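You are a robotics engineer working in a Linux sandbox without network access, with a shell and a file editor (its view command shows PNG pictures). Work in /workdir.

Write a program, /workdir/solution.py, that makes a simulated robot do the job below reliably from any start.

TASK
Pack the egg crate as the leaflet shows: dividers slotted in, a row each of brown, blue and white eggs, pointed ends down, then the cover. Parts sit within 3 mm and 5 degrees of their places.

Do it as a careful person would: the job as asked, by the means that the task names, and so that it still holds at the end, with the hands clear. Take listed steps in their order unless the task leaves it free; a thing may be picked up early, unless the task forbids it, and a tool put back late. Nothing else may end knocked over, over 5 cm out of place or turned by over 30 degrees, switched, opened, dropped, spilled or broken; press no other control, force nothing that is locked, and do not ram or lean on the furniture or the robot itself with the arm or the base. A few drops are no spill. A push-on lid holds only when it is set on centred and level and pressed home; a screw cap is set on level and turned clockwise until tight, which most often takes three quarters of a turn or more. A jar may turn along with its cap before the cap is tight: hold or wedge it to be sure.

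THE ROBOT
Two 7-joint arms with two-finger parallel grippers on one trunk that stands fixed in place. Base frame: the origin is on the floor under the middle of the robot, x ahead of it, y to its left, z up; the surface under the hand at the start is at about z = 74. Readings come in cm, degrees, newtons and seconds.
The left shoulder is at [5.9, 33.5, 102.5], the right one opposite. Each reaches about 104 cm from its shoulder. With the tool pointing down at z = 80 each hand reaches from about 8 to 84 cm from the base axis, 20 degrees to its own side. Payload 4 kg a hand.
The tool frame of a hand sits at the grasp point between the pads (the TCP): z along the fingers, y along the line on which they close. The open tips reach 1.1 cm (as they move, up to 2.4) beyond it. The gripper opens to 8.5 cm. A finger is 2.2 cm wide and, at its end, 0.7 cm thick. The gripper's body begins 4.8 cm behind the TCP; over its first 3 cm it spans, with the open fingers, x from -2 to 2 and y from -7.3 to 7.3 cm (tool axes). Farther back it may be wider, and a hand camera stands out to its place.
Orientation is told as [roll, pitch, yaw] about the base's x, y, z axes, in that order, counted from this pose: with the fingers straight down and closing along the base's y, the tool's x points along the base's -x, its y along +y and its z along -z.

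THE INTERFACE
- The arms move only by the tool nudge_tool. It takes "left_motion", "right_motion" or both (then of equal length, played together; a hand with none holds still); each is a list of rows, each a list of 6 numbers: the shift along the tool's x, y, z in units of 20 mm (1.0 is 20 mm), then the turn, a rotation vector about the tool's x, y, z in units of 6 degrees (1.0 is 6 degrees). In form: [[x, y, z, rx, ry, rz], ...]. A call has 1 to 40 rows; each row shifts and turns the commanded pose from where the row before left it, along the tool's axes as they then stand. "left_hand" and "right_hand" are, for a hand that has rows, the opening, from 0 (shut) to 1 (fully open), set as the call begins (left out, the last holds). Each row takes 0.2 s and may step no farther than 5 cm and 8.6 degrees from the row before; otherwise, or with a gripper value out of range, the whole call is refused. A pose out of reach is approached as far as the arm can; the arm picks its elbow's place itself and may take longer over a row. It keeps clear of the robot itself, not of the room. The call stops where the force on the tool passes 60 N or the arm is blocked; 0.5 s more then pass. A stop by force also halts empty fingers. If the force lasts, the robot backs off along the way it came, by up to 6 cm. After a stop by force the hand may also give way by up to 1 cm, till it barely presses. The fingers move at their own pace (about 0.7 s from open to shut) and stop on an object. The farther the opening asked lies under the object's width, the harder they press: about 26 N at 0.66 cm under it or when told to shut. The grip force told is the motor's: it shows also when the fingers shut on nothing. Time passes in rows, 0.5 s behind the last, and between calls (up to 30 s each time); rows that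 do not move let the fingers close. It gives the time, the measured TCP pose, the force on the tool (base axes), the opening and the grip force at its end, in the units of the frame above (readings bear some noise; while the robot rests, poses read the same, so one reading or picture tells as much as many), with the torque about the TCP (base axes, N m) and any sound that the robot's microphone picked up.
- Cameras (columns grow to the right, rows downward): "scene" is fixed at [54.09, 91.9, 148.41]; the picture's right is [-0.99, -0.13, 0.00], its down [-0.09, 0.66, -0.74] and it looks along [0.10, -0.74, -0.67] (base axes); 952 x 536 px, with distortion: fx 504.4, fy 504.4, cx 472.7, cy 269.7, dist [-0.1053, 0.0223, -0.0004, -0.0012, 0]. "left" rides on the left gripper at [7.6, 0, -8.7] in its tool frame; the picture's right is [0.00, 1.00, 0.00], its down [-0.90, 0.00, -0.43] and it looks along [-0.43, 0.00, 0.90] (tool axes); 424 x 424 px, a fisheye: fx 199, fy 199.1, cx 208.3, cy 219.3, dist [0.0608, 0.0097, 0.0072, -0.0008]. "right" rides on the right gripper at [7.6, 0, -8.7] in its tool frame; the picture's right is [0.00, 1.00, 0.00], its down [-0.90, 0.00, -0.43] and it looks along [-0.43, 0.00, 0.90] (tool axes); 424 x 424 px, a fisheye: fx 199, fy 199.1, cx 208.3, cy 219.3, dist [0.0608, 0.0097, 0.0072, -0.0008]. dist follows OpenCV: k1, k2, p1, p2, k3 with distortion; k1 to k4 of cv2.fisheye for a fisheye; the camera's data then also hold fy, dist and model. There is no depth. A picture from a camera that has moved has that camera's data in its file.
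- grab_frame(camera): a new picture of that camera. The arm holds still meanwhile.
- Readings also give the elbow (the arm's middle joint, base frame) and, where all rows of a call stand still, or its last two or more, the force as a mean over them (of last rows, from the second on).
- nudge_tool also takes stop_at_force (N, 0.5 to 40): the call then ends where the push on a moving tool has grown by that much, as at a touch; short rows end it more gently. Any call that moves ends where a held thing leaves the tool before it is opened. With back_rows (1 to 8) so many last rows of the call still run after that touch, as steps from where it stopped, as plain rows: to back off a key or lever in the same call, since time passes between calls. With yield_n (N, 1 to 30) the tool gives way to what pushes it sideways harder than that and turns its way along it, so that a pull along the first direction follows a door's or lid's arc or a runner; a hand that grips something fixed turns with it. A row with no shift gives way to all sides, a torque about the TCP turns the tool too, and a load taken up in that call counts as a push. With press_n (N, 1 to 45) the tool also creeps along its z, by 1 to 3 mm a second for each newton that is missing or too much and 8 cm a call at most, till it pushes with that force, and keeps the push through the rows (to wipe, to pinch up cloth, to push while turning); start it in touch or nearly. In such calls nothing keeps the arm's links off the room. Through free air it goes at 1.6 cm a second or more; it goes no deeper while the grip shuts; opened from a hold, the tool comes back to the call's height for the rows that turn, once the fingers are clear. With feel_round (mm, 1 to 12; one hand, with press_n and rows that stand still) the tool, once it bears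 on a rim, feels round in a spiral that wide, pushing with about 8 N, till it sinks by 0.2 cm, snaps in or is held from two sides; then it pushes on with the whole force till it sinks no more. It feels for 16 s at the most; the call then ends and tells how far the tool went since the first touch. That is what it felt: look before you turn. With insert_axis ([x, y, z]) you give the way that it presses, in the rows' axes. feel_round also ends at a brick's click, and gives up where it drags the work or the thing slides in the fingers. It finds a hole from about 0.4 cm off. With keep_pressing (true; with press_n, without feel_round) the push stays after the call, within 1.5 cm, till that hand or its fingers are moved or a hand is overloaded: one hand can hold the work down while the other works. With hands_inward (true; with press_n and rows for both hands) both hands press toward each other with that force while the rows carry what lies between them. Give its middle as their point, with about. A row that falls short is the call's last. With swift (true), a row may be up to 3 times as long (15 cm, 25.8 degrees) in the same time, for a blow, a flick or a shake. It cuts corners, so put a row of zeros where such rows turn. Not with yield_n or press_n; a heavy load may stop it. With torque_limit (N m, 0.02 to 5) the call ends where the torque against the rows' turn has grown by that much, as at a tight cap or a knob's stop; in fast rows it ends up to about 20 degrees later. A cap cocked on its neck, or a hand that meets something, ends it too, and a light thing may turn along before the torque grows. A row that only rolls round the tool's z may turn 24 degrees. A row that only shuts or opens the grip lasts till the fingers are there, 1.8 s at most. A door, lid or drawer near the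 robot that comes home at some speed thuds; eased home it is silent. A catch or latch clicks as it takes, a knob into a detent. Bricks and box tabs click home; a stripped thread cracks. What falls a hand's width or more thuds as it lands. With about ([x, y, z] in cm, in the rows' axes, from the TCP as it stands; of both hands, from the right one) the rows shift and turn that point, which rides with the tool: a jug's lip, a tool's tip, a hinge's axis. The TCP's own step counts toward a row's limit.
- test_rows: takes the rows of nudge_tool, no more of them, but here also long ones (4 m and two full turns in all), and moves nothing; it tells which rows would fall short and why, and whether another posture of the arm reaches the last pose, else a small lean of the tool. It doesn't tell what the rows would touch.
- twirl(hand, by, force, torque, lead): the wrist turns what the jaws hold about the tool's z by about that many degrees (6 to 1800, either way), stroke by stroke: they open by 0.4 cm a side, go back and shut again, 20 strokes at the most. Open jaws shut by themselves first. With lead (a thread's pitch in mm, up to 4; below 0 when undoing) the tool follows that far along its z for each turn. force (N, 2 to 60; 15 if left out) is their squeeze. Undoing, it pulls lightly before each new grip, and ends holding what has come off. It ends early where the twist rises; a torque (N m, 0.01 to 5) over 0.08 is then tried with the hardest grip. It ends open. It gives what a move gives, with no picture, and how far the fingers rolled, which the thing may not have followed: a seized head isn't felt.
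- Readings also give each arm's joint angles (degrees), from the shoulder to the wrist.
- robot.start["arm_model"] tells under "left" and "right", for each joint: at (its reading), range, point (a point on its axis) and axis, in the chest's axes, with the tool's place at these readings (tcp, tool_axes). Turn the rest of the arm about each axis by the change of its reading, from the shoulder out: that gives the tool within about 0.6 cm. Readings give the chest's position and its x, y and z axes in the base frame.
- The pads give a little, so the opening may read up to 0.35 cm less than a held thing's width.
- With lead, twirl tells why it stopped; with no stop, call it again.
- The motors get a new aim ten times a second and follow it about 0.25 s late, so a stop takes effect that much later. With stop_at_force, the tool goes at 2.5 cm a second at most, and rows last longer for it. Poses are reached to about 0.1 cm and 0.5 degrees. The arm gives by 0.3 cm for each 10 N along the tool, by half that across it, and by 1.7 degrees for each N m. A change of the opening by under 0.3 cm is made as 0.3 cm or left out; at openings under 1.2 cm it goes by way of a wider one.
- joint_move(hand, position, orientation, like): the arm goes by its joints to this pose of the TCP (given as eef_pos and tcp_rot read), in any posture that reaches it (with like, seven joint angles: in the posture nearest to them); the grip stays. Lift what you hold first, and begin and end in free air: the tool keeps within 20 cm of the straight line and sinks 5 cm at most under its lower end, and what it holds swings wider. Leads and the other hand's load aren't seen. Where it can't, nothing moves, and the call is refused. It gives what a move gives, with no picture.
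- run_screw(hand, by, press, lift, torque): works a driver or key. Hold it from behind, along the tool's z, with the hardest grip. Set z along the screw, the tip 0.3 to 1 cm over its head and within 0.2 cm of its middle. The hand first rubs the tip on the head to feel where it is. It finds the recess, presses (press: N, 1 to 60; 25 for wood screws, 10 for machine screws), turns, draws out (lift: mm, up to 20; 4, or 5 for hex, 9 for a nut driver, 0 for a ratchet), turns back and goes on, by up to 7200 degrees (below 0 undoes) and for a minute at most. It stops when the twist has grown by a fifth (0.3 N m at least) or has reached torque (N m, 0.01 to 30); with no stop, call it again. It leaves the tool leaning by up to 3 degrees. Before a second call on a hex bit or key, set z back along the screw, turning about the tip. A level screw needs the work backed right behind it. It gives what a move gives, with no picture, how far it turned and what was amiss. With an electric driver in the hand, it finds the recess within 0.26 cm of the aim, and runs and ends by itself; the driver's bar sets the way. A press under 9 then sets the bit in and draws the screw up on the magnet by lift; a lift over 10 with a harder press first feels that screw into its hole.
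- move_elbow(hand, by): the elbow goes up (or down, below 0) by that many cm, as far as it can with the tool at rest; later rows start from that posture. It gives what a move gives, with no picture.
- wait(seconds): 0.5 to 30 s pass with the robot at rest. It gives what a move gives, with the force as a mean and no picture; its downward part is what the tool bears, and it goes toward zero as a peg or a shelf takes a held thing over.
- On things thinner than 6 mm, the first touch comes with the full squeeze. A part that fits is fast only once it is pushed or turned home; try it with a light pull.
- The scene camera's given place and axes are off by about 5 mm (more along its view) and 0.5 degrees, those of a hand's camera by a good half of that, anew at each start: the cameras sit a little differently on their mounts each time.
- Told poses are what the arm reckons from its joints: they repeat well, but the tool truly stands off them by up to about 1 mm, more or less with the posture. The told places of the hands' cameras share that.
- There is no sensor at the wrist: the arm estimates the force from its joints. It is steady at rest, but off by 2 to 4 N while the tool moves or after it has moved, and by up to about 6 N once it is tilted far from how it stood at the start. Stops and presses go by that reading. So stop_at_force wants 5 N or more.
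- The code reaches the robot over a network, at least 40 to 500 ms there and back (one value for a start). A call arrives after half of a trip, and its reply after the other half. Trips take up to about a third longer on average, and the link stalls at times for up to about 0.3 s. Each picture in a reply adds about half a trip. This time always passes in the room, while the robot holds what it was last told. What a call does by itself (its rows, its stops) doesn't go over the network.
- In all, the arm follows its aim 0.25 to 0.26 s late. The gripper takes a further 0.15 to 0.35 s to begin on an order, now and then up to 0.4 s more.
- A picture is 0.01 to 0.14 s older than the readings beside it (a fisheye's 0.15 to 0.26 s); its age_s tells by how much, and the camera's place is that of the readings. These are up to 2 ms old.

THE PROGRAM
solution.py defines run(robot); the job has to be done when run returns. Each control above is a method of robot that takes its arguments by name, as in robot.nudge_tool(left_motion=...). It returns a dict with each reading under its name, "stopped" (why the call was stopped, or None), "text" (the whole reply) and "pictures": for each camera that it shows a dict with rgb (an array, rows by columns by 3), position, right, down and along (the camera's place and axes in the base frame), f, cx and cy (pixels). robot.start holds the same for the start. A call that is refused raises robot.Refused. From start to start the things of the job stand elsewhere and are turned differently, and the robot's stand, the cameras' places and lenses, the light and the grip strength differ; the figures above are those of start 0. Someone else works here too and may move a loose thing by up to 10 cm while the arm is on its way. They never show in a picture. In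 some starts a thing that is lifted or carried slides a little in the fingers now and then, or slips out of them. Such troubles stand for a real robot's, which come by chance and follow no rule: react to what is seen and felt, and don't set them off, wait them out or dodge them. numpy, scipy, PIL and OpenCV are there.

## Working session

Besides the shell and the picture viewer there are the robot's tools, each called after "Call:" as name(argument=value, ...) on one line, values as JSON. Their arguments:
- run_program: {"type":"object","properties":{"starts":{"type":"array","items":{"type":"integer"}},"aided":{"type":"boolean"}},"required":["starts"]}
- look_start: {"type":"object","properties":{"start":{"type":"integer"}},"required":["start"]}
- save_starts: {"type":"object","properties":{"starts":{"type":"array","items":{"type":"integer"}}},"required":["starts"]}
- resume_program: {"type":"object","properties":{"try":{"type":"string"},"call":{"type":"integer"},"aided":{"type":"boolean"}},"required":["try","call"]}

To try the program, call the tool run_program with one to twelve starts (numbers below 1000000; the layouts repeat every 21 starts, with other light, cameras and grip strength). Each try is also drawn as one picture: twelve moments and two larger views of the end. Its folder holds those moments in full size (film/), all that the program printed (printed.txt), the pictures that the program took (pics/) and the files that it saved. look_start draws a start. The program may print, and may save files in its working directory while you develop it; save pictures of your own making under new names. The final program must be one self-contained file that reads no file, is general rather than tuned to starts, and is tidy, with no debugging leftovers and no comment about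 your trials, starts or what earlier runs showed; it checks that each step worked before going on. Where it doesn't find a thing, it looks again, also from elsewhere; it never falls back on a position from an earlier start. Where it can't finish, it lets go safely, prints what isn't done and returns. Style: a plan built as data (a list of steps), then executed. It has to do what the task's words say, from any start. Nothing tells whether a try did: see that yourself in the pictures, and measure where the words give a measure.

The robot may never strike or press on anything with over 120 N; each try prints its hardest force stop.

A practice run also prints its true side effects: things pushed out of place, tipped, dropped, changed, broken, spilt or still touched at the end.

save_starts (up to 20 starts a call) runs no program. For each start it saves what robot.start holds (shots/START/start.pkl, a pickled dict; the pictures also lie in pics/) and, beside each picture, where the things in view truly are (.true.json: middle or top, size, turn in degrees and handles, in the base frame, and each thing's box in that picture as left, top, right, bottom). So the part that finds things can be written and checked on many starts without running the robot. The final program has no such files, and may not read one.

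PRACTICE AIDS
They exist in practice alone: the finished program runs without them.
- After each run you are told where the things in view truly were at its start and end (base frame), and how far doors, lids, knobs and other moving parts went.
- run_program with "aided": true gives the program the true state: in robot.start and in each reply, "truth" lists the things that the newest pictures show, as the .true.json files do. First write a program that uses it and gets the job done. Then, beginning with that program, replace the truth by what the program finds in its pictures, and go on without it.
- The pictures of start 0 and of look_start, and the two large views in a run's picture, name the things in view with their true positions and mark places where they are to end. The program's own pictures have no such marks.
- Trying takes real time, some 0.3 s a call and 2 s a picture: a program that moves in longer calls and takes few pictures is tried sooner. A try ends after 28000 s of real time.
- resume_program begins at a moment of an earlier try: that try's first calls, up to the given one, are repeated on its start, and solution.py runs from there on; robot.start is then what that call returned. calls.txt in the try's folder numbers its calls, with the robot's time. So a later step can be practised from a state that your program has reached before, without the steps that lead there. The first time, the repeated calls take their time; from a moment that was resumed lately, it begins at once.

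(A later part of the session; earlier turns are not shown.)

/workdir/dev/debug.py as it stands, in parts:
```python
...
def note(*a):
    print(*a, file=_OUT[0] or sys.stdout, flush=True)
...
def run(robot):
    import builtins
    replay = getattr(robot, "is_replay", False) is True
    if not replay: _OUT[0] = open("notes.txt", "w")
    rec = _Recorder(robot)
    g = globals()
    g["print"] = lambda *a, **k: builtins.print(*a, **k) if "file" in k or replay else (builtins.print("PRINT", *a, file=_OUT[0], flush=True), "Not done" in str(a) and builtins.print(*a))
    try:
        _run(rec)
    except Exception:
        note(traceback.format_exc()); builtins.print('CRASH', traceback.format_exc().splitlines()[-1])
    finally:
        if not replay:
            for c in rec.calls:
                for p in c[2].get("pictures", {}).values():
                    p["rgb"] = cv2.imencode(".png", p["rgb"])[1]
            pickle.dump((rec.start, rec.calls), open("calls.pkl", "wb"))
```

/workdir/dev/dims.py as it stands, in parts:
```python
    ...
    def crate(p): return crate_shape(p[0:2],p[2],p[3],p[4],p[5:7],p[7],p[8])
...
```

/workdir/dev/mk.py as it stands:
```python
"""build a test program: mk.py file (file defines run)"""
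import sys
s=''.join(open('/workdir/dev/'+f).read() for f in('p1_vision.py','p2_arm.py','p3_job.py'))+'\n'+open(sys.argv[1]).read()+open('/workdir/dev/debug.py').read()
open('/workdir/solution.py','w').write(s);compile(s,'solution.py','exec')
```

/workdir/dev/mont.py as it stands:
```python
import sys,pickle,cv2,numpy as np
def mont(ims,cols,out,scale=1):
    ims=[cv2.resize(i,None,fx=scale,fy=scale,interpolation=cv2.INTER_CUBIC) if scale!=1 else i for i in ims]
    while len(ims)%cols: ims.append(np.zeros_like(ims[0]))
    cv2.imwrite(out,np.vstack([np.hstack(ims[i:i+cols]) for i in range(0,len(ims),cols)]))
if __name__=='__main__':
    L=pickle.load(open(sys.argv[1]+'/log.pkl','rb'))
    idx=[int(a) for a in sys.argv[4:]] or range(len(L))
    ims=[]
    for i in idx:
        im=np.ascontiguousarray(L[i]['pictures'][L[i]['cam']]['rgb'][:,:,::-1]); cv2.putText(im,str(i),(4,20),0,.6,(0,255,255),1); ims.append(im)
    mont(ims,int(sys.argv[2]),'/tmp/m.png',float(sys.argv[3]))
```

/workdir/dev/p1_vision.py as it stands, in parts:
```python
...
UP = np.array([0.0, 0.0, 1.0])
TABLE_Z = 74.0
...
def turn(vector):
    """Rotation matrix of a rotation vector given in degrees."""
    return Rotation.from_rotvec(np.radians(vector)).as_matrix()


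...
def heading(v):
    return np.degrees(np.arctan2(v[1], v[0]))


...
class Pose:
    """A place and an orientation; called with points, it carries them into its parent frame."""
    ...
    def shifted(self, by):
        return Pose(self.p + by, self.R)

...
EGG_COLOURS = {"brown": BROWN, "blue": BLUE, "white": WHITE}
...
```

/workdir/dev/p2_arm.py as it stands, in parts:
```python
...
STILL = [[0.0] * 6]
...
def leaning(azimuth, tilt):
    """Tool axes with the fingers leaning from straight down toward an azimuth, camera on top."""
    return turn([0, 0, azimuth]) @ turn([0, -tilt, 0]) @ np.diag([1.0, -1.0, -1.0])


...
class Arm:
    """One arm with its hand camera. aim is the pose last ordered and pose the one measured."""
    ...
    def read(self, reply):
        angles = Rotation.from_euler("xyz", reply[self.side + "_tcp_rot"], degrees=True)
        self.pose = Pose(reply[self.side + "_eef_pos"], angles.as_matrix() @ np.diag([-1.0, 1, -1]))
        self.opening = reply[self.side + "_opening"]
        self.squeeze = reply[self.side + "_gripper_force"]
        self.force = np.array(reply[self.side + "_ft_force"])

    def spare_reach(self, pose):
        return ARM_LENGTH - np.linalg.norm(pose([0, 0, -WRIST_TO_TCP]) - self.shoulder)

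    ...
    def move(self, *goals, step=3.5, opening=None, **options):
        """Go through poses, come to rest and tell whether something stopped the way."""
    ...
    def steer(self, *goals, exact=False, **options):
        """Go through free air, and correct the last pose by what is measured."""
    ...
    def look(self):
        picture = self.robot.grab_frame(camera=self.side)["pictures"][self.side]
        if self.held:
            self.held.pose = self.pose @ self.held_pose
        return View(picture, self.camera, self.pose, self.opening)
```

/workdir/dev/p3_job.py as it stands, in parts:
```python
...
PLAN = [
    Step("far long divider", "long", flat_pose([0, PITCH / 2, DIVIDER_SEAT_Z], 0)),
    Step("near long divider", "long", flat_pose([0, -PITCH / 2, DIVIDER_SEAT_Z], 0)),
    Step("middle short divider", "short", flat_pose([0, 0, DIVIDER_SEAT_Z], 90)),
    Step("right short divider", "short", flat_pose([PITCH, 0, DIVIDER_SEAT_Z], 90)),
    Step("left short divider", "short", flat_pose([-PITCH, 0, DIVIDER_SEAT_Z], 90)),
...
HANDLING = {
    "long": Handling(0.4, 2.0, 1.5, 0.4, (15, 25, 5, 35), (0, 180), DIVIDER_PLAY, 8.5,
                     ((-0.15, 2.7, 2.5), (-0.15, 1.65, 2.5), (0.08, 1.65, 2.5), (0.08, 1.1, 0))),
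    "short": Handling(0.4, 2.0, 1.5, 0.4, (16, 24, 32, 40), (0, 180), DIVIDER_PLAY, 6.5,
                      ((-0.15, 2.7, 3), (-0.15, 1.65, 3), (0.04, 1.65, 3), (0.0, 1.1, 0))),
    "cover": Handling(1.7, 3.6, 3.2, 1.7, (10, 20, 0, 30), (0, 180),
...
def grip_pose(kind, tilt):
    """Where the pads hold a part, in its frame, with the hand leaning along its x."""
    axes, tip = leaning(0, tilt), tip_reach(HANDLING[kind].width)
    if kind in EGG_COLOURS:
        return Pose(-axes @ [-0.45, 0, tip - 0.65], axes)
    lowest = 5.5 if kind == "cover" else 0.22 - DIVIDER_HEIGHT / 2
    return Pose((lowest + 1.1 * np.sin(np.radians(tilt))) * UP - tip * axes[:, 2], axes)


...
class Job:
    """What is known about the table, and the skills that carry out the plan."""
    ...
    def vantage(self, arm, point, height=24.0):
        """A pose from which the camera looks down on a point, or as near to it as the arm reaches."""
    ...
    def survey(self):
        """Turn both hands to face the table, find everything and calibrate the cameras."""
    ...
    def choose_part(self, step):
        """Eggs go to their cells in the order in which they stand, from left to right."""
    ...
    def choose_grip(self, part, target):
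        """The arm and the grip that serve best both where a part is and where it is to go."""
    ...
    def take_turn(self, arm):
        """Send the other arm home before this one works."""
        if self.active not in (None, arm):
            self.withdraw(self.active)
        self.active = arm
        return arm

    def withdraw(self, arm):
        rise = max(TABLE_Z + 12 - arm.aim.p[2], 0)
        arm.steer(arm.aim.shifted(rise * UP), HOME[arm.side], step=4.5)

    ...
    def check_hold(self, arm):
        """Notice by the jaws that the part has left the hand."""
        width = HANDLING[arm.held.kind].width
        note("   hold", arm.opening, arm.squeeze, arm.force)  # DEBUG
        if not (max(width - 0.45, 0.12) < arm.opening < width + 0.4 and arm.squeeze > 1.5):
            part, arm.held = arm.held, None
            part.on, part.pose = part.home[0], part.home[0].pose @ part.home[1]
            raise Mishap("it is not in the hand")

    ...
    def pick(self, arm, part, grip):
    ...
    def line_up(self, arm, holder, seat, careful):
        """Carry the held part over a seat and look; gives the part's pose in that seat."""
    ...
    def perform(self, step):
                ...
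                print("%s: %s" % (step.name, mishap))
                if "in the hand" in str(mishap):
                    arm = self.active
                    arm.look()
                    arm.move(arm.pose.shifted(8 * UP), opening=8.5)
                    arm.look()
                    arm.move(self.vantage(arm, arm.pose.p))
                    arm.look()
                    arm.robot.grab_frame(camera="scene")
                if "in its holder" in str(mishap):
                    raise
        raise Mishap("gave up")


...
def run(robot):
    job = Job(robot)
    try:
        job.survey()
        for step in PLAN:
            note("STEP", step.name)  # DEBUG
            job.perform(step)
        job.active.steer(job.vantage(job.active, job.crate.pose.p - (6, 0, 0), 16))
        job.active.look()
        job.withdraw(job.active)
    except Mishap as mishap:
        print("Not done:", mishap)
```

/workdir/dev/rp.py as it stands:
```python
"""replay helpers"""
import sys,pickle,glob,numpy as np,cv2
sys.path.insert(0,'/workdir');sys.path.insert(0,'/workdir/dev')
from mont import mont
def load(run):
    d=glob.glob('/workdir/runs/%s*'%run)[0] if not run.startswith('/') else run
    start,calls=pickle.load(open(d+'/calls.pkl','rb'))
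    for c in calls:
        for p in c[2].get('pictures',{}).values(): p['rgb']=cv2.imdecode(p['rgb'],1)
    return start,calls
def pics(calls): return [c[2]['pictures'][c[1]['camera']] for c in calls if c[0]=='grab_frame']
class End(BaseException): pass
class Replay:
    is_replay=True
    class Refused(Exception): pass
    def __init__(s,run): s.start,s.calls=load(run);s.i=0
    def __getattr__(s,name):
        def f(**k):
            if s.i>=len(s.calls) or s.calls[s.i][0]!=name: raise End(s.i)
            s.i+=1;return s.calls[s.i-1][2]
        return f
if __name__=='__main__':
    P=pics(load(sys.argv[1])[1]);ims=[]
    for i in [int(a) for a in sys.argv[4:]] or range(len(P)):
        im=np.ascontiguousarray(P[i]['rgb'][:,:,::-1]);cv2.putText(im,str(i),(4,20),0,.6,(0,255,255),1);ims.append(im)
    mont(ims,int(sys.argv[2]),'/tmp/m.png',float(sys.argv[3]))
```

View /tmp/m.png

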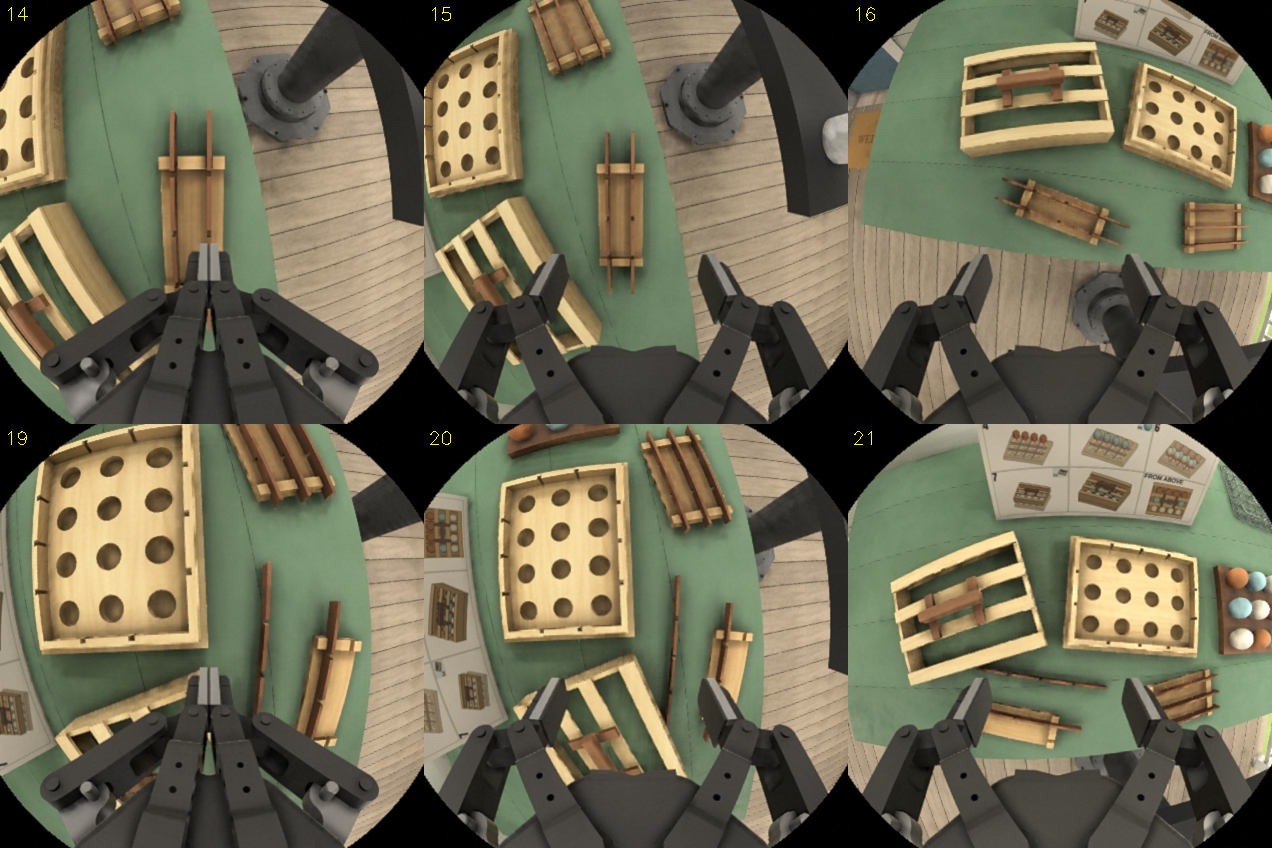

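View /workdir/runs/013_start7/pics/071_scene.png

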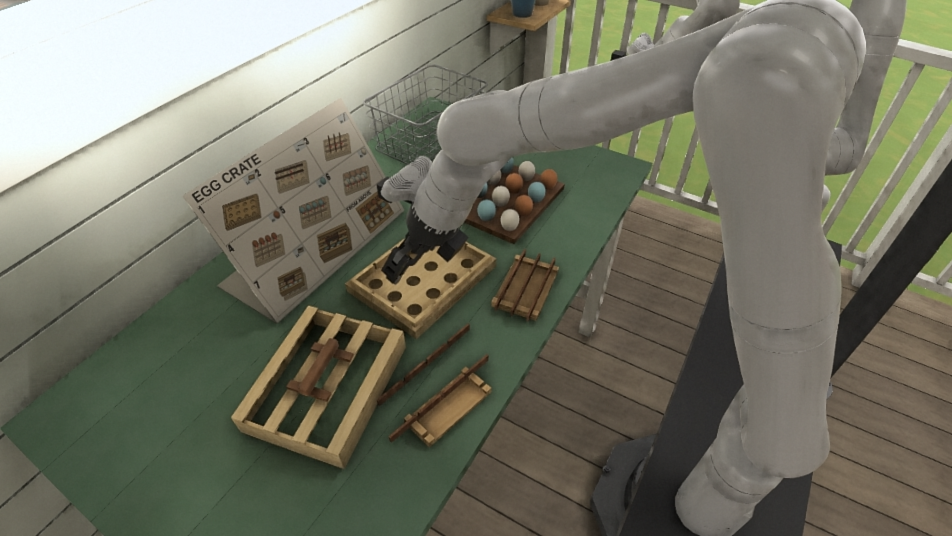

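```bash
cd /workdir; cat >> dev/debug.py <<'EOF'

# practice only: let go of the held part during its carry
_DROP = [None]
_play = Arm.play
def _play_with_drop(s, rows, opening=None, **options):
    if _DROP[0] is not None and s.held and len(rows) > 3 and abs(np.array(rows)[:, :3]).sum() > 3 and s.pose.p[2] > 81:
        k = int(_DROP[0] * (len(rows) - 2)); _DROP[0] = None; how = HANDLING[s.held.kind]
        if k: _play(s, rows[:k])
        _play(s, (rows[k:] + 3 * STILL)[:3], how.width + 0.9)
        _play(s, 2 * STILL)
        _play(s, 4 * STILL, how.width - how.squeeze)
        s.aim = s.pose; note("   !! dropped on purpose at", s.pose)
        return True
    return _play(s, rows, opening, **options)
Arm.play = _play_with_drop
EOF
cat > dev/x_drops.py <<'EOF'
def run(robot):
    import pickle, copy
    job = Job(robot)
    rng = np.random.default_rng(int(robot.start["pictures"]["left"]["rgb"].astype(np.int64).sum() % 100000))
    job.survey()
    data = []
    def truth():
        return [c[2] for c in robot.calls if c[0] == "grab_frame"][-1].get("truth", [])
    def drop(step):
        part = job.choose_part(step)
        arm, grip = job.choose_grip(part, job.crate.pose @ step.seat)
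        job.pick(job.take_turn(arm), part, grip)
        before = truth()
        _DROP[0] = rng.uniform(0, 0.9)
        try:
            job.line_up(arm, job.crate, step.seat, False)
        except Mishap as m:
            note("dropped", step.name, m)
        last = arm.pose @ arm.held_pose
        arm.held = None; job.things.remove(part); job.seated[step.name] = part
        arm.move(arm.aim.shifted(6 * UP), opening=8.5)
        views = []
        for shift in ((0, 0, 0), (-6, 10, 0), (-6, -10, 0)):
            arm.steer(job.vantage(arm, last.p + shift, 20))
            views.append(arm.look())
        now = truth()
        moved = [(np.linalg.norm(np.subtract(a["middle"], b["middle"])), b) for a in before for b in now if a["name"] == b["name"] and "middle" in a]
        got = max(moved, key=lambda m: m[0]) if moved else (0, None)
        note("RESULT", step.name, "last", last, "moved %.1f" % got[0], got[1] and {k: v for k, v in got[1].items() if k != "box"})
        point = np.array(got[1]["middle"]) if got[0] > 1.5 else last.p
        toward = heading(point - arm.shoulder)
        for swing in (-45, 45, 0):
            for tilt in range(25, 60, 5):
                pose = Pose(point * (1, 1, 0) + turn((toward + swing) * UP) @ [-9, 0, TABLE_Z + 12], leaning(toward + swing, tilt))
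                if arm.spare_reach(pose) > 1: break
            else: continue
            try: arm.steer(pose)
            except Mishap as m: note(m)
            views.append(arm.look())
        data.append(dict(kind=part.kind, last=(last.p, last.R), truth=got, now=now, side=arm.side, error=arm.camera.error, table_z=arm.camera.table_z,
                         things=[(t.kind, t.pose.p, t.pose.R, job.things.index(t.on) if t.on in job.things else None) for t in job.things],
                         views=[(v.picture, v.tool.p, v.tool.R) for v in views]))
        pickle.dump(data, open("drops.pkl", "wb"))
    mode = rng.integers(2)
    try:
        if mode == 0:
            k = rng.integers(5)
            for step in PLAN[:k]: job.perform(step)
            drop(PLAN[k])
            drop(PLAN[2 if k < 2 else min(k + 1, 5)])
            drop(PLAN[9]); drop(PLAN[13])
        else:
            k = 5 + rng.integers(1, 10)
            for step in PLAN[:k]: job.perform(step)
            for kind in EGG_COLOURS:
                left = [s for s in PLAN if s.kind == kind and s.name not in job.seated]
                if left: drop(left[0])
        drop(PLAN[-1])
    except Mishap as m:
        print("Not done:", m)
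    job.withdraw(job.active)
EOF
sed -i 's/else 0.22 - DIVIDER_HEIGHT/else 0.1 - DIVIDER_HEIGHT/' dev/p3_job.py
python3 - <<'EOF'
import sys;sys.path.insert(0,'/workdir/dev')
from rp import *
s,c=load('013_start7')
T=[r['truth'] for n,k,r in c if n=='grab_frame' and 'truth' in r][-2]
for t in T[:4]: print(t)
print([t['name'] for t in T])
EOF
```

```text
{'name': 'egg crate', 'centre': [71.7, 14.3, 75.7], 'size': [25.7, 20.1, 3.4], 'yaw': -98.0, 'tilt': 0, 'foot_top_z': [74.0, 77.4]}
{'name': 'long divider', 'centre': [58.4, 32.5, 74.9], 'size': [23.3, 0.4, 1.8], 'yaw': -102.0, 'tilt': 0, 'foot_top_z': [74.0, 75.8]}
{'name': 'long divider', 'centre': [51.8, 37.4, 75.7], 'size': [23.3, 0.4, 1.8], 'yaw': -104.0, 'tilt': 0, 'foot_top_z': [74.8, 76.6]}
{'name': 'short divider', 'centre': [47.9, 5.2, 75.7], 'size': [17.7, 0.4, 1.8], 'yaw': -82.0, 'tilt': 0, 'foot_top_z': [74.8, 76.6]}
['egg crate', 'long divider', 'long divider', 'short divider', 'short divider', 'short divider', 'white egg', 'white egg', 'white egg', 'white egg', 'blue egg', 'blue egg', 'blue egg', 'blue egg', 'brown egg', 'brown egg']
```

```bash
cd /workdir; python3 - <<'EOF'
s=open('dev/x_drops.py').read()
s=s.replace('''np.subtract(a["middle"], b["middle"])), b) for a in before for b in now if a["name"] == b["name"] and "middle" in a]''','''np.subtract(a["centre"], b["centre"])), b) for a, b in zip(before, now) if a["name"] == b["name"]]''').replace('got[1]["middle"]','got[1]["centre"]')
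open('dev/x_drops.py','w').write(s)
EOF
python3 dev/mk.py dev/x_drops.py; cd /tmp; (python3 /workdir/dev/mock.py 1 2>&1 | tail -3 &  python3 /workdir/dev/mock.py 2 2>&1 | tail -3; wait); grep -h -E "RESULT|dropped|Error|PRINT" /tmp/mock1.txt /tmp/mock2.txt | head -30
```

```text
MOCK off: white egg 4 9.79 0.0
MOCK off: cover 12.69 0.0
MOCK done 95 calls 42 pictures
MOCK off: white egg 4 11.06 0.0
MOCK off: cover 8.81 0.0
MOCK done 208 calls 73 pictures
   !! dropped on purpose at <63.17 25.91 84.91 y-91.4 t165.0>
dropped far long divider it is not in the hand
RESULT far long divider last <63.16 25.31 83.18 y-91.4 t0.0> moved 0.0 None
   !! dropped on purpose at <69.92 16.83 85.32 y-7.1 t164.0>
dropped middle short divider it is not in the hand
RESULT middle short divider last <70.55 16.76 83.58 y-7.1 t0.0> moved 0.0 None
   !! dropped on purpose at <64.66 -11.23 86.38 y-50.0 t145.0>
dropped blue egg 3 it is not in the hand
RESULT blue egg 3 last <64.98 -11.61 84.88 y-80.0 t0.0> moved 0.0 None
   !! dropped on purpose at <65.97 11.90 86.38 y-18.0 t145.0>
dropped white egg 2 it is not in the hand
RESULT white egg 2 last <66.44 11.75 84.88 y-63.0 t0.0> moved 0.0 None
   !! dropped on purpose at <70.71 19.93 91.26 y-96.6 t170.0>
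TypeError: 'NoneType' object is not subscriptable
   !! dropped on purpose at <73.38 -2.93 86.38 y-54.6 t145.0>
dropped blue egg 2 it is not in the hand
RESULT blue egg 2 last <73.67 -3.34 84.89 y-84.6 t0.0> moved 0.0 None
   !! dropped on purpose at <63.05 15.98 86.40 y-38.8 t145.0>
dropped white egg 2 it is not in the hand
RESULT white egg 2 last <63.44 15.67 84.90 y-98.8 t0.0> moved 0.0 None
   !! dropped on purpose at <69.27 13.90 91.50 y-83.8 t170.0>
RESULT cover last <69.24 14.20 83.11 y-84.0 t0.0> moved 0.0 None
```

```bash
cd /workdir; python3 - <<'EOF'
s=open('dev/p3_job.py').read()
s=s.replace('''            part.on, part.pose = part.home[0], part.home[0].pose @ part.home[1]
''','''            if part.home:
                part.on, part.pose = part.home[0], part.home[0].pose @ part.home[1]
''')
open('dev/p3_job.py','w').write(s)
EOF
python3 dev/mk.py dev/x_drops.py
```

```text
(no output)
```

Call:
run_program(starts=[0,1,2,3,5,6,8,9,10,12], aided=true)

```text
start 0: the program ran to its end; ended at 341 s after 195 calls; force stops 0; side effects: none; picture: runs/014_start0/film.png
truly, at the start (base frame, cm): egg crate middle [70.8, 15.0, 75.7], turned -101.0 degrees; long divider middle [48.8, 28.7, 75.7], turned -67.0 degrees; long divider middle [51.9, 30.0, 75.7], turned -67.0 degrees; short divider middle [49.4, -10.1, 75.7], turned -91.0 degrees; short divider middle [52.8, -10.1, 75.7], turned -91.0 degrees; short divider middle [56.2, -10.2, 75.7], turned -91.0 degrees; white egg middle [70.5, -29.6, 77.4], turned -98.0 degrees; white egg middle [66.8, -9.7, 77.4], turned -98.0 degrees; white egg middle [77.7, -24.1, 77.4], turned -98.0 degrees; white egg middle [72.3, -16.9, 77.4], turned -98.0 degrees; blue egg middle [65.1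, -22.4, 77.4], turned -98.0 degrees; blue egg middle [76.9, -30.4, 77.4], turned -98.0 degrees; blue egg middle [73.1, -10.5, 77.4], turned -98.0 degrees; blue egg middle [78.6, -17.7, 77.4], turned -98.0 degrees; brown egg middle [71.4, -23.2, 77.4], turned -98.0 degrees; brown egg middle [65.9, -16.0, 77.4], turned -98.0 degrees
truly, at the end (base frame, cm): egg crate middle [71.7, 7.4, 75.7], turned -105.0 degrees; long divider middle [69.0, 8.1, 76.5], turned -105.0 degrees; long divider middle [74.4, 6.6, 76.5], turned -105.0 degrees; short divider middle [63.8, 2.8, 77.6], turned -36.0 degrees; short divider middle [71.8, 7.4, 76.5], turned -15.0 degrees; short divider middle [70.3, 2.0, 76.5], turned -15.0 degrees; white egg middle [70.5, -29.6, 77.4], turned -98.0 degrees; white egg middle [66.7, -9.6, 77.4], turned -98.0 degrees; white egg middle [77.8, -24.1, 77.4], turned -98.0 degrees; white egg middle [72.6, -17.2, 77.4], turned -98.0 degrees; blue egg middle [61.9, -21.0, 78.0], turned -30.0 degrees; blue egg middle [76.9, -30.4, 77.4], turned -98.0 degrees; blue egg middle [73.3, -10.4, 77.4], turned -98.0 degrees; blue egg middle [78.6, -17.7, 77.4], turned -98.0 degrees; brown egg middle [71.4, -23.2, 77.4], turned -98.0 degrees; brown egg middle [58.2, -19.9, 76.1], turned -30.0 degrees
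Not done: the left arm does not get there

start 1: the program ran to its end; ended at 390 s after 238 calls; force stops 0; side effects: none; picture: runs/014_start1/film.png
truly, at the start (base frame, cm): egg crate middle [72.5, 17.6, 75.7], turned -93.0 degrees; long divider middle [50.4, 41.5, 75.7], turned -74.0 degrees; long divider middle [53.7, 42.4, 75.7], turned -74.0 degrees; short divider middle [47.8, 1.2, 75.7], turned -101.0 degrees; short divider middle [51.2, 0.6, 75.7], turned -101.0 degrees; short divider middle [54.5, -0.1, 75.7], turned -101.0 degrees; white egg middle [70.3, -23.7, 77.4], turned -88.0 degrees; white egg middle [63.2, -4.7, 77.4], turned -88.0 degrees; white egg middle [76.4, -17.1, 77.4], turned -88.0 degrees; white egg middle [69.8, -10.9, 77.4], turned -88.0 degrees; blue egg middle [63.6, -17.5, 77.4], turned -88.0 degrees; blue egg middle [76.7, -23.5, 77.4], turned -88.0 degrees; blue egg middle [69.6, -4.5, 77.4], turned -88.0 degrees; blue egg middle [76.2, -10.7, 77.4], turned -88.0 degrees; brown egg middle [70.0, -17.3, 77.4], turned -88.0 degrees; brown egg middle [63.4, -11.1, 77.4], turned -88.0 degrees
truly, at the end (base frame, cm): egg crate middle [72.7, 17.6, 75.7], turned -93.0 degrees; long divider middle [69.9, 17.7, 76.5], turned -93.0 degrees; long divider middle [75.5, 17.4, 76.5], turned -93.0 degrees; short divider middle [72.9, 23.2, 76.5], turned -3.0 degrees; short divider middle [72.7, 17.6, 76.5], turned -3.0 degrees; short divider middle [72.4, 12.0, 76.5], turned -3.0 degrees; white egg middle [70.3, -23.7, 77.4], turned -88.0 degrees; white egg middle [63.2, -4.7, 77.4], turned -88.0 degrees; white egg middle [76.5, -17.1, 77.4], turned -88.0 degrees; white egg middle [70.2, -11.2, 77.3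], turned -130.0 degrees; blue egg middle [72.8, 14.4, 77.4], turned -102.0 degrees; blue egg middle [76.7, -23.5, 77.4], turned -88.0 degrees; blue egg middle [69.6, -4.4, 77.4], turned -88.0 degrees; blue egg middle [76.3, -10.7, 77.4], turned -88.0 degrees; brown egg middle [70.2, -17.6, 77.5], turned -90.0 degrees; brown egg middle [78.4, 20.1, 77.4], turned -80.0 degrees

start 2: the program ran to its end; ended at 472 s after 219 calls; force stops 0; side effects: none; picture: runs/014_start2/film.png
truly, at the start (base frame, cm): egg crate middle [68.5, 13.3, 75.7], turned -90.0 degrees; long divider middle [48.7, 31.8, 75.7], turned -67.0 degrees; long divider middle [51.8, 33.1, 75.7], turned -67.0 degrees; short divider middle [45.5, -9.0, 75.7], turned -93.0 degrees; short divider middle [48.9, -9.2, 75.7], turned -93.0 degrees; short divider middle [52.3, -9.4, 75.7], turned -93.0 degrees; white egg middle [70.3, -28.6, 77.4], turned -92.0 degrees; white egg middle [64.7, -9.1, 77.4], turned -92.0 degrees; white egg middle [77.0, -22.4, 77.4], turned -92.0 degrees; white egg middle [70.8, -15.8, 77.4], turned -92.0 degrees; blue egg middle [64.2, -21.9, 77.4], turned -92.0 degrees; blue egg middle [76.7, -28.8, 77.4], turned -92.0 degrees; blue egg middle [71.1, -9.4, 77.4], turned -92.0 degrees; blue egg middle [77.2, -16.0, 77.4], turned -92.0 degrees; brown egg middle [70.6, -22.2, 77.4], turned -92.0 degrees; brown egg middle [64.4, -15.5, 77.4], turned -92.0 degrees
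truly, at the end (base frame, cm): egg crate middle [68.4, 13.3, 75.7], turned -89.0 degrees; long divider middle [65.6, 13.3, 76.5], turned -89.0 degrees; long divider middle [71.2, 13.3, 76.5], turned -89.0 degrees; short divider middle [68.3, 18.9, 76.5], turned 1.0 degrees; short divider middle [68.4, 13.3, 76.5], turned 1.0 degrees; short divider middle [68.5, 7.7, 76.5], turned 1.0 degrees; white egg middle [70.3, -28.6, 77.4], turned -92.0 degrees; white egg middle [64.7, -9.1, 77.4], turned -92.0 degrees; white egg middle [77.0, -22.4, 77.4], turned -92.0 degrees; white egg middle [70.8, -15.8, 77.4], turned -92.0 degrees; blue egg middle [64.2, -21.9, 77.4], turned -92.0 degrees; blue egg middle [76.7, -28.8, 77.4], turned -92.0 degrees; blue egg middle [71.1, -9.4, 77.4], turned -92.0 degrees; blue egg middle [77.2, -16.0, 77.4], turned -92.0 degrees; brown egg middle [74.1, 10.6, 77.4], turned -90.0 degrees; brown egg middle [74.0, 16.2, 77.4], turned -78.0 degrees
Not done: gave up

start 3: the program ran to its end; ended at 295 s after 162 calls; force stops 0; side effects: none; picture: runs/014_start3/film.png
truly, at the start (base frame, cm): egg crate middle [72.8, 13.6, 75.7], turned -82.0 degrees; long divider middle [49.7, 30.5, 75.7], turned -107.0 degrees; long divider middle [52.9, 29.5, 75.7], turned -107.0 degrees; short divider middle [47.5, -4.9, 75.7], turned -79.0 degrees; short divider middle [50.9, -4.2, 75.7], turned -79.0 degrees; short divider middle [54.2, -3.6, 75.7], turned -79.0 degrees; white egg middle [71.1, -28.1, 77.4], turned -88.0 degrees; white egg middle [63.9, -9.1, 77.4], turned -88.0 degrees; white egg middle [77.3, -21.4, 77.4], turned -88.0 degrees; white egg middle [70.6, -15.3, 77.4], turned -88.0 degrees; blue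 egg middle [64.5, -21.9, 77.4], turned -88.0 degrees; blue egg middle [77.5, -27.8, 77.4], turned -88.0 degrees; blue egg middle [70.3, -8.9, 77.4], turned -88.0 degrees; blue egg middle [77.0, -15.0, 77.4], turned -88.0 degrees; brown egg middle [70.9, -21.7, 77.4], turned -88.0 degrees; brown egg middle [64.2, -15.5, 77.4], turned -88.0 degrees
truly, at the end (base frame, cm): egg crate middle [73.0, 13.7, 75.7], turned -82.0 degrees; long divider middle [75.8, 14.1, 76.5], turned -82.0 degrees; long divider middle [70.2, 13.4, 76.5], turned -82.0 degrees; short divider middle [73.8, 8.2, 76.5], turned 8.0 degrees; short divider middle [73.0, 13.7, 76.5], turned 8.0 degrees; short divider middle [72.2, 19.3, 76.5], turned 8.0 degrees; white egg middle [71.2, -28.0, 77.4], turned -88.0 degrees; white egg middle [64.0, -9.1, 77.4], turned -88.0 degrees; white egg middle [77.3, -21.4, 77.4], turned -88.0 degrees; white egg middle [70.6, -15.3, 77.4], turned -88.0 degrees; blue egg middle [64.5, -21.9, 77.4], turned -88.0 degrees; blue egg middle [77.6, -27.8, 77.4], turned -88.0 degrees; blue egg middle [70.4, -8.9, 77.4], turned -88.0 degrees; blue egg middle [77.0, -15.0, 77.4], turned -88.0 degrees; brown egg middle [70.9, -21.7, 77.4], turned -88.0 degrees; brown egg middle [78.2, 17.3, 77.4], turned -69.0 degrees
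Not done: gave up

start 5: the program ran to its end; ended at 359 s after 229 calls; force stops 0; side effects: none; picture: runs/014_start5/film.png
truly, at the start (base frame, cm): egg crate middle [70.5, 15.6, 75.7], turned -82.0 degrees; long divider middle [48.3, 40.1, 75.7], turned -72.0 degrees; long divider middle [51.6, 41.2, 75.7], turned -72.0 degrees; short divider middle [46.5, -7.5, 75.7], turned -97.0 degrees; short divider middle [49.9, -7.9, 75.7], turned -97.0 degrees; short divider middle [53.3, -8.3, 75.7], turned -97.0 degrees; white egg middle [69.3, -26.3, 77.4], turned -94.0 degrees; white egg middle [64.0, -6.7, 77.4], turned -94.0 degrees; white egg middle [76.0, -20.3, 77.4], turned -94.0 degrees; white egg middle [70.0, -13.5, 77.4], turned -94.0 degrees; blue egg middle [63.3, -19.5, 77.4], turned -94.0 degrees; blue egg middle [75.6, -26.7, 77.4], turned -94.0 degrees; blue egg middle [70.4, -7.1, 77.4], turned -94.0 degrees; blue egg middle [76.4, -13.9, 77.4], turned -94.0 degrees; brown egg middle [69.6, -19.9, 77.4], turned -94.0 degrees; brown egg middle [63.7, -13.1, 77.4], turned -94.0 degrees
truly, at the end (base frame, cm): egg crate middle [70.6, 15.6, 75.7], turned -82.0 degrees; long divider middle [67.8, 15.3, 76.5], turned -82.0 degrees; long divider middle [73.3, 16.0, 76.5], turned -82.0 degrees; short divider middle [65.9, 15.6, 77.6], turned -24.0 degrees; short divider middle [70.6, 15.7, 76.5], turned 8.0 degrees; short divider middle [71.4, 10.1, 76.5], turned 8.0 degrees; white egg middle [69.3, -26.3, 77.4], turned -94.0 degrees; white egg middle [64.0, -6.7, 77.4], turned -94.0 degrees; white egg middle [76.0, -20.3, 77.4], turned -94.0 degrees; white egg middle [69.5, 0.1, 76.1], turned -66.0 degrees;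 blue egg middle [63.8, -12.7, 77.4], turned -163.0 degrees; blue egg middle [75.6, -26.7, 77.4], turned -94.0 degrees; blue egg middle [70.4, -7.1, 77.4], turned -94.0 degrees; blue egg middle [76.4, -13.9, 77.4], turned -94.0 degrees; brown egg middle [69.6, -19.9, 77.4], turned -94.0 degrees; brown egg middle [73.6, -2.1, 76.3], turned -95.0 degrees

start 6: the program ran to its end; ended at 534 s after 315 calls; force stops 0; side effects: none; picture: runs/014_start6/film.png
truly, at the start (base frame, cm): egg crate middle [69.4, 17.1, 75.7], turned -95.0 degrees; long divider middle [50.4, 33.0, 75.7], turned -86.0 degrees; long divider middle [53.8, 33.3, 75.7], turned -86.0 degrees; short divider middle [46.8, -10.4, 75.7], turned -79.0 degrees; short divider middle [50.1, -9.8, 75.7], turned -79.0 degrees; short divider middle [53.5, -9.2, 75.7], turned -79.0 degrees; white egg middle [67.8, -22.5, 77.4], turned -91.0 degrees; white egg middle [61.7, -3.2, 77.4], turned -91.0 degrees; white egg middle [74.3, -16.2, 77.4], turned -91.0 degrees; white egg middle [68.0, -9.7, 77.4], turned -91.0 degrees; blue egg middle [61.5, -16.0, 77.4], turned -91.0 degrees; blue egg middle [74.2, -22.6, 77.4], turned -91.0 degrees; blue egg middle [68.1, -3.3, 77.4], turned -91.0 degrees; blue egg middle [74.4, -9.8, 77.4], turned -91.0 degrees; brown egg middle [67.9, -16.1, 77.4], turned -91.0 degrees; brown egg middle [61.6, -9.6, 77.4], turned -91.0 degrees
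truly, at the end (base frame, cm): egg crate middle [69.4, 17.1, 75.7], turned -95.0 degrees; long divider middle [66.7, 17.3, 76.5], turned -95.0 degrees; long divider middle [72.3, 16.8, 76.5], turned -95.0 degrees; short divider middle [69.0, 11.5, 76.5], turned -5.0 degrees; short divider middle [69.5, 17.1, 76.5], turned -5.0 degrees; short divider middle [70.0, 22.6, 76.5], turned -5.0 degrees; white egg middle [67.8, -22.5, 77.4], turned -91.0 degrees; white egg middle [61.7, -3.3, 77.4], turned -90.0 degrees; white egg middle [74.3, -16.2, 77.4], turned -91.0 degrees; white egg middle [58.0, 2.0, 76.4], turned -179.0 degrees; blue egg middle [69.2, 14.1, 77.4], turned -61.0 degrees; blue egg middle [68.7, 8.7, 77.4], turned -84.0 degrees; blue egg middle [71.0, 1.5, 77.0], turned -42.0 degrees; blue egg middle [69.7, 20.0, 77.4], turned -107.0 degrees; brown egg middle [74.8, 13.8, 77.4], turned -84.0 degrees; brown egg middle [75.3, 19.3, 77.4], turned -106.0 degrees

start 8: the program ran to its end; ended at 519 s after 282 calls; force stops 0; side effects: none; picture: runs/014_start8/film.png
truly, at the start (base frame, cm): egg crate middle [70.9, 12.6, 75.7], turned -83.0 degrees; long divider middle [47.8, 37.0, 75.7], turned -94.0 degrees; long divider middle [51.2, 36.7, 75.7], turned -94.0 degrees; short divider middle [47.7, 0.4, 75.7], turned -99.0 degrees; short divider middle [51.0, -0.2, 75.7], turned -99.0 degrees; short divider middle [54.4, -0.7, 75.7], turned -99.0 degrees; white egg middle [69.8, -28.8, 77.4], turned -90.0 degrees; white egg middle [63.3, -9.6, 77.4], turned -90.0 degrees; white egg middle [76.2, -22.3, 77.4], turned -90.0 degrees; white egg middle [69.7, -16.0, 77.4], turned -90.0 degrees; blue egg middle [63.4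, -22.4, 77.4], turned -90.0 degrees; blue egg middle [76.2, -28.7, 77.4], turned -90.0 degrees; blue egg middle [69.7, -9.6, 77.4], turned -90.0 degrees; blue egg middle [76.1, -15.9, 77.4], turned -90.0 degrees; brown egg middle [69.8, -22.4, 77.4], turned -90.0 degrees; brown egg middle [63.3, -16.0, 77.4], turned -90.0 degrees
truly, at the end (base frame, cm): egg crate middle [71.0, 12.5, 75.7], turned -83.0 degrees; long divider middle [73.8, 12.8, 76.5], turned -83.0 degrees; long divider middle [68.2, 12.2, 76.5], turned -83.0 degrees; short divider middle [70.3, 18.0, 76.5], turned 7.0 degrees; short divider middle [71.0, 12.5, 76.5], turned 7.0 degrees; short divider middle [71.6, 7.0, 76.5], turned 7.0 degrees; white egg middle [69.9, -28.8, 77.4], turned -90.0 degrees; white egg middle [63.3, -9.6, 77.4], turned -89.0 degrees; white egg middle [76.2, -22.3, 77.4], turned -90.0 degrees; white egg middle [63.9, -16.0, 77.5], turned -45.0 degrees; blue egg middle [71.3, 9.7, 77.4], turned -49.0 degrees; blue egg middle [68.4, -4.3, 76.4], turned -175.0 degrees; blue egg middle [69.8, -9.5, 77.4], turned -88.0 degrees; blue egg middle [76.1, -15.9, 77.4], turned -90.0 degrees; brown egg middle [77.0, 10.3, 77.4], turned -84.0 degrees; brown egg middle [76.2, 15.9, 77.4], turned -72.0 degrees

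start 9: the program ran to its end; ended at 181 s after 111 calls; force stops 0; side effects: none; picture: runs/014_start9/film.png
truly, at the start (base frame, cm): egg crate middle [68.3, 14.3, 75.7], turned -89.0 degrees; long divider middle [45.4, 29.9, 75.7], turned -89.0 degrees; long divider middle [48.8, 30.0, 75.7], turned -89.0 degrees; short divider middle [45.2, -9.3, 75.7], turned -90.0 degrees; short divider middle [48.6, -9.3, 75.7], turned -90.0 degrees; short divider middle [52.0, -9.3, 75.7], turned -90.0 degrees; white egg middle [70.3, -25.3, 77.4], turned -84.0 degrees; white egg middle [62.0, -6.9, 77.4], turned -84.0 degrees; white egg middle [76.0, -18.3, 77.4], turned -84.0 degrees; white egg middle [69.0, -12.6, 77.4], turned -84.0 degrees; blue egg middle [63.3, -19.6, 77.4], turned -84.0 degrees; blue egg middle [76.7, -24.7, 77.4], turned -84.0 degrees; blue egg middle [68.4, -6.2, 77.4], turned -84.0 degrees; blue egg middle [75.4, -12.0, 77.4], turned -84.0 degrees; brown egg middle [69.6, -19.0, 77.4], turned -84.0 degrees; brown egg middle [62.6, -13.2, 77.4], turned -84.0 degrees
truly, at the end (base frame, cm): egg crate middle [68.3, 14.3, 75.7], turned -89.0 degrees; long divider middle [45.4, 29.9, 75.7], turned -89.0 degrees; long divider middle [51.5, 28.2, 74.9], turned -89.0 degrees; short divider middle [45.2, -9.3, 75.7], turned -90.0 degrees; short divider middle [55.2, -3.4, 74.2], turned -75.0 degrees; short divider middle [52.0, -9.3, 75.7], turned -90.0 degrees; white egg middle [70.3, -25.3, 77.4], turned -84.0 degrees; white egg middle [62.0, -6.9, 77.4], turned -84.0 degrees; white egg middle [76.0, -18.3, 77.4], turned -84.0 degrees; white egg middle [69.2, -12.4, 77.4], turned -83.0 degrees; blue egg middle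 [65.9, -17.2, 77.7], turned -11.0 degrees; blue egg middle [76.7, -24.7, 77.4], turned -84.0 degrees; blue egg middle [68.4, -6.2, 77.4], turned -84.0 degrees; blue egg middle [75.4, -12.0, 77.4], turned -84.0 degrees; brown egg middle [69.7, -19.0, 77.4], turned -89.0 degrees; brown egg middle [62.6, -13.1, 77.4], turned -91.0 degrees
Not done: the fingers met something

start 10: the program ran to its end; ended at 582 s after 308 calls; force stops 0; side effects: none; picture: runs/014_start10/film.png
truly, at the start (base frame, cm): egg crate middle [73.4, 17.1, 75.7], turned -86.0 degrees; long divider middle [49.9, 42.9, 75.7], turned -81.0 degrees; long divider middle [53.3, 43.4, 75.7], turned -81.0 degrees; short divider middle [47.1, 0.8, 75.7], turned -90.0 degrees; short divider middle [50.5, 0.8, 75.7], turned -90.0 degrees; short divider middle [53.9, 0.9, 75.7], turned -90.0 degrees; white egg middle [68.7, -28.0, 77.4], turned -96.0 degrees; white egg middle [64.4, -8.2, 77.4], turned -96.0 degrees; white egg middle [75.8, -22.4, 77.4], turned -96.0 degrees; white egg middle [70.1, -15.3, 77.4], turned -96.0 degrees; blue egg middle [63.0, -20.9, 77.4], turned -96.0 degrees; blue egg middle [75.0, -28.7, 77.4], turned -96.0 degrees; blue egg middle [70.8, -8.9, 77.4], turned -96.0 degrees; blue egg middle [76.5, -16.0, 77.4], turned -96.0 degrees; brown egg middle [69.4, -21.7, 77.4], turned -96.0 degrees; brown egg middle [63.7, -14.6, 77.4], turned -96.0 degrees
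truly, at the end (base frame, cm): egg crate middle [73.4, 17.0, 75.7], turned -85.0 degrees; long divider middle [70.6, 16.8, 76.5], turned -85.0 degrees; long divider middle [76.2, 17.2, 76.5], turned -85.0 degrees; short divider middle [73.8, 11.4, 76.5], turned 5.0 degrees; short divider middle [73.4, 17.0, 76.5], turned 5.0 degrees; short divider middle [72.9, 22.5, 76.5], turned 5.0 degrees; white egg middle [68.7, -28.0, 77.4], turned -96.0 degrees; white egg middle [64.5, -8.3, 77.4], turned -96.0 degrees; white egg middle [75.8, -22.4, 77.4], turned -96.0 degrees; white egg middle [67.6, 13.4, 77.4], turned -99.0 degrees; blue egg middle [73.6, 14.2, 77.4], turned -52.0 degrees; blue egg middle [74.1, 8.6, 77.4], turned -74.0 degrees; blue egg middle [72.7, 25.4, 77.4], turned -96.0 degrees; blue egg middle [73.1, 19.8, 77.4], turned -96.0 degrees; brown egg middle [79.3, 14.6, 77.4], turned -89.0 degrees; brown egg middle [78.7, 20.2, 77.4], turned -74.0 degrees

start 12: the program ran to its end; ended at 282 s after 185 calls; force stops 0; side effects: crate short is still touched; picture: runs/014_start12/film.png
truly, at the start (base frame, cm): egg crate middle [69.7, 14.6, 75.7], turned -86.0 degrees; long divider middle [47.7, 29.7, 75.7], turned -92.0 degrees; long divider middle [51.1, 29.5, 75.7], turned -92.0 degrees; short divider middle [47.2, -10.4, 75.7], turned -95.0 degrees; short divider middle [50.6, -10.7, 75.7], turned -95.0 degrees; short divider middle [54.0, -11.0, 75.7], turned -95.0 degrees; white egg middle [68.9, -28.8, 77.4], turned -91.0 degrees; white egg middle [62.9, -9.4, 77.4], turned -91.0 degrees; white egg middle [75.4, -22.5, 77.4], turned -91.0 degrees; white egg middle [69.2, -16.0, 77.4], turned -91.0 degrees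; blue egg middle [62.6, -22.2, 77.4], turned -91.0 degrees; blue egg middle [75.3, -28.9, 77.4], turned -91.0 degrees; blue egg middle [69.3, -9.6, 77.4], turned -91.0 degrees; blue egg middle [75.6, -16.1, 77.4], turned -91.0 degrees; brown egg middle [69.0, -22.4, 77.4], turned -91.0 degrees; brown egg middle [62.8, -15.8, 77.4], turned -91.0 degrees
truly, at the end (base frame, cm): egg crate middle [69.7, 14.5, 75.7], turned -86.0 degrees; long divider middle [72.6, 14.7, 76.5], turned -86.0 degrees; long divider middle [67.0, 14.3, 76.5], turned -86.0 degrees; short divider middle [47.1, -10.4, 75.7], turned -95.0 degrees; short divider middle [69.8, 14.5, 76.5], turned 4.0 degrees; short divider middle [48.8, -32.1, 96.3], turned 180.0 degrees; white egg middle [68.9, -28.8, 77.4], turned -91.0 degrees; white egg middle [62.9, -9.4, 77.4], turned -91.0 degrees; white egg middle [75.4, -22.5, 77.4], turned -91.0 degrees; white egg middle [69.2, -16.0, 77.4], turned -91.0 degrees; blue egg middle [62.6, -22.2, 77.4], turned -91.0 degrees; blue egg middle [75.3, -28.9, 77.4], turned -91.0 degrees; blue egg middle [69.3, -9.6, 77.4], turned -91.0 degrees; blue egg middle [75.6, -16.1, 77.4], turned -91.0 degrees; brown egg middle [69.0, -22.4, 77.4], turned -91.0 degrees; brown egg middle [62.8, -15.8, 77.4], turned -91.0 degrees
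Not done: gave up
```

```bash
cd /workdir; for d in runs/014*; do echo == $d; grep -E "RESULT|PRINT|left the tool" $d/notes.txt | sed -E "s/'name': '[a-z ]*', //; s/'size': \[[^]]*\], //; s/'//g" | cut -c1-170 | uniq -c | cut -c6-; done
```

```text
== runs/014_start0
 1 RESULT left short divider last <66.90 6.36 83.24 y-36.0 t0.3> moved 19.4 {centre: [63.8, 2.8, 77.6], yaw: -36.0, tilt: 90, foot_top_z: [77.4, 77.8]}
 1 RESULT brown egg 2 last <70.80 -6.24 84.78 y-95.2 t0.3> moved 8.7 {centre: [58.2, -19.9, 76.1], yaw: -28.0, tilt: 75, foot_top_z: [72.6, 79.6]}
 1 RESULT blue egg 3 last <68.67 -6.14 84.82 y-111.2 t0.3> moved 3.5 {centre: [61.9, -21.0, 78.0], yaw: -30.0, tilt: 118, foot_top_z: [74.4, 81.5]}
 1 PRINT Not done: the left arm does not get there
== runs/014_start1
 1 RESULT brown egg 1 last <78.41 22.95 84.81 y-105.8 t0.3> moved 0.1 {centre: [72.9, 23.2, 76.5], yaw: -3.0, tilt: 0, foot_top_z: [75.6, 77.4]}
 1 RESULT blue egg 3 last <72.42 14.82 84.75 y-92.5 t0.1> moved 33.2 {centre: [72.8, 14.4, 77.4], yaw: -102.0, tilt: 29, foot_top_z: [73.5, 81.4]}
 1 RESULT white egg 2 last <69.29 -2.28 84.75 y-85.0 t0.1> moved 0.5 {centre: [70.2, -11.2, 77.3], yaw: -130.0, tilt: 63, foot_top_z: [73.9, 80.7]}
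 1 RESULT cover last <72.24 34.51 82.06 y-88.8 t0.2> moved 46.3 {centre: [78.4, 20.1, 77.4], yaw: -80.0, tilt: 4, foot_top_z: [74.3, 80.4]}
== runs/014_start10
 1 RESULT white egg 2 last <67.86 16.42 84.86 y-99.8 t0.1> moved 28.8 {centre: [67.6, 13.4, 77.4], yaw: -99.0, tilt: 39, foot_top_z: [73.4, 81.4]}
 1 RESULT cover last <73.16 19.90 83.21 y-85.1 t0.3> moved 0.2 {centre: [79.3, 14.5, 77.4], yaw: -88.0, tilt: 9, foot_top_z: [74.1, 80.7]}
== runs/014_start12
 8 PRINT right short divider: it could not be lined up with its seat
 1 PRINT Not done: gave up
== runs/014_start2
 1 PRINT far long divider: it has shifted in the fingers
 1    !! call 92 t=196.3 stopped: stopped in row 4 (left hand): the held thing left the tool; the commanded pose is now the measured one
 1 PRINT middle short divider: it is not in the hand
 1 PRINT brown egg 4: it leans
 7 PRINT brown egg 4: it is out of reach
 1 PRINT Not done: gave up
== runs/014_start3
 1 PRINT brown egg 1: it leans
 7 PRINT brown egg 1: it is out of reach
 1 PRINT Not done: gave up
== runs/014_start5
 1 RESULT left short divider last <66.57 17.40 83.33 y-5.7 t0.1> moved 30.2 {centre: [65.9, 15.6, 77.6], yaw: -24.0, tilt: 90, foot_top_z: [77.4, 77.8]}
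 1 RESULT brown egg 2 last <70.60 5.65 84.90 y-78.1 t0.4> moved 14.0 {centre: [71.8, -1.7, 76.1], yaw: -74.0, tilt: 80, foot_top_z: [72.7, 79.5]}
 1 RESULT blue egg 3 last <65.22 -11.44 84.74 y-90.9 t0.3> moved 6.8 {centre: [63.8, -12.7, 77.4], yaw: -163.0, tilt: 67, foot_top_z: [73.7, 81.1]}
 1 RESULT white egg 2 last <66.03 9.09 84.86 y-74.3 t1.3> moved 13.7 {centre: [69.5, 0.1, 76.1], yaw: -66.0, tilt: 77, foot_top_z: [72.7, 79.5]}
 1 RESULT cover last <70.68 39.05 81.65 y-81.3 t0.1> moved 0.0 {centre: [70.6, 15.6, 75.7], yaw: -82.0, tilt: 0, foot_top_z: [74.0, 77.4]}
== runs/014_start6
 1 RESULT blue egg 1 last <68.68 5.33 84.73 y-96.7 t0.3> moved 5.1 {centre: [68.7, 1.8, 77.3], yaw: -52.0, tilt: 74, foot_top_z: [74.0, 80.7]}
 1 RESULT white egg 2 last <65.88 6.73 84.78 y-85.3 t0.1> moved 15.4 {centre: [58.0, 2.0, 76.4], yaw: -179.0, tilt: 120, foot_top_z: [72.4, 80.5]}
 1 RESULT cover last <69.54 25.62 82.64 y-93.5 t0.3> moved 0.2 {centre: [69.2, 14.1, 77.4], yaw: -61.0, tilt: 11, foot_top_z: [74.1, 80.7]}
== runs/014_start8
 1 RESULT blue egg 4 last <72.57 -1.20 84.92 y-71.6 t0.2> moved 25.6 {centre: [68.4, -4.3, 76.4], yaw: -175.0, tilt: 118, foot_top_z: [72.8, 80.0]}
 1 RESULT white egg 2 last <68.54 -7.62 84.78 y-83.8 t0.3> moved 5.8 {centre: [63.9, -16.0, 77.5], yaw: -45.0, tilt: 117, foot_top_z: [73.5, 81.4]}
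 1 RESULT cover last <70.41 18.33 83.09 y-84.9 t0.2> moved 0.1 {centre: [77.0, 10.3, 77.4], yaw: -84.0, tilt: 12, foot_top_z: [74.0, 80.8]}
== runs/014_start9
 1 RESULT far long divider last <55.54 25.27 82.84 y-88.8 t0.0> moved 3.3 {centre: [51.5, 28.2, 74.9], yaw: -89.0, tilt: 0, foot_top_z: [74.0, 75.8]}
 1 RESULT middle short divider last <56.32 -0.34 82.89 y-54.9 t0.2> moved 9.0 {centre: [55.2, -3.4, 74.2], yaw: -75.0, tilt: 90, foot_top_z: [74.0, 74.4]}
 1 RESULT blue egg 3 last <64.66 -11.07 84.70 y-77.0 t0.3> moved 4.0 {centre: [66.1, -16.7, 77.7], yaw: -20.0, tilt: 91, foot_top_z: [74.7, 80.7]}
 1 PRINT Not done: the fingers met something
```

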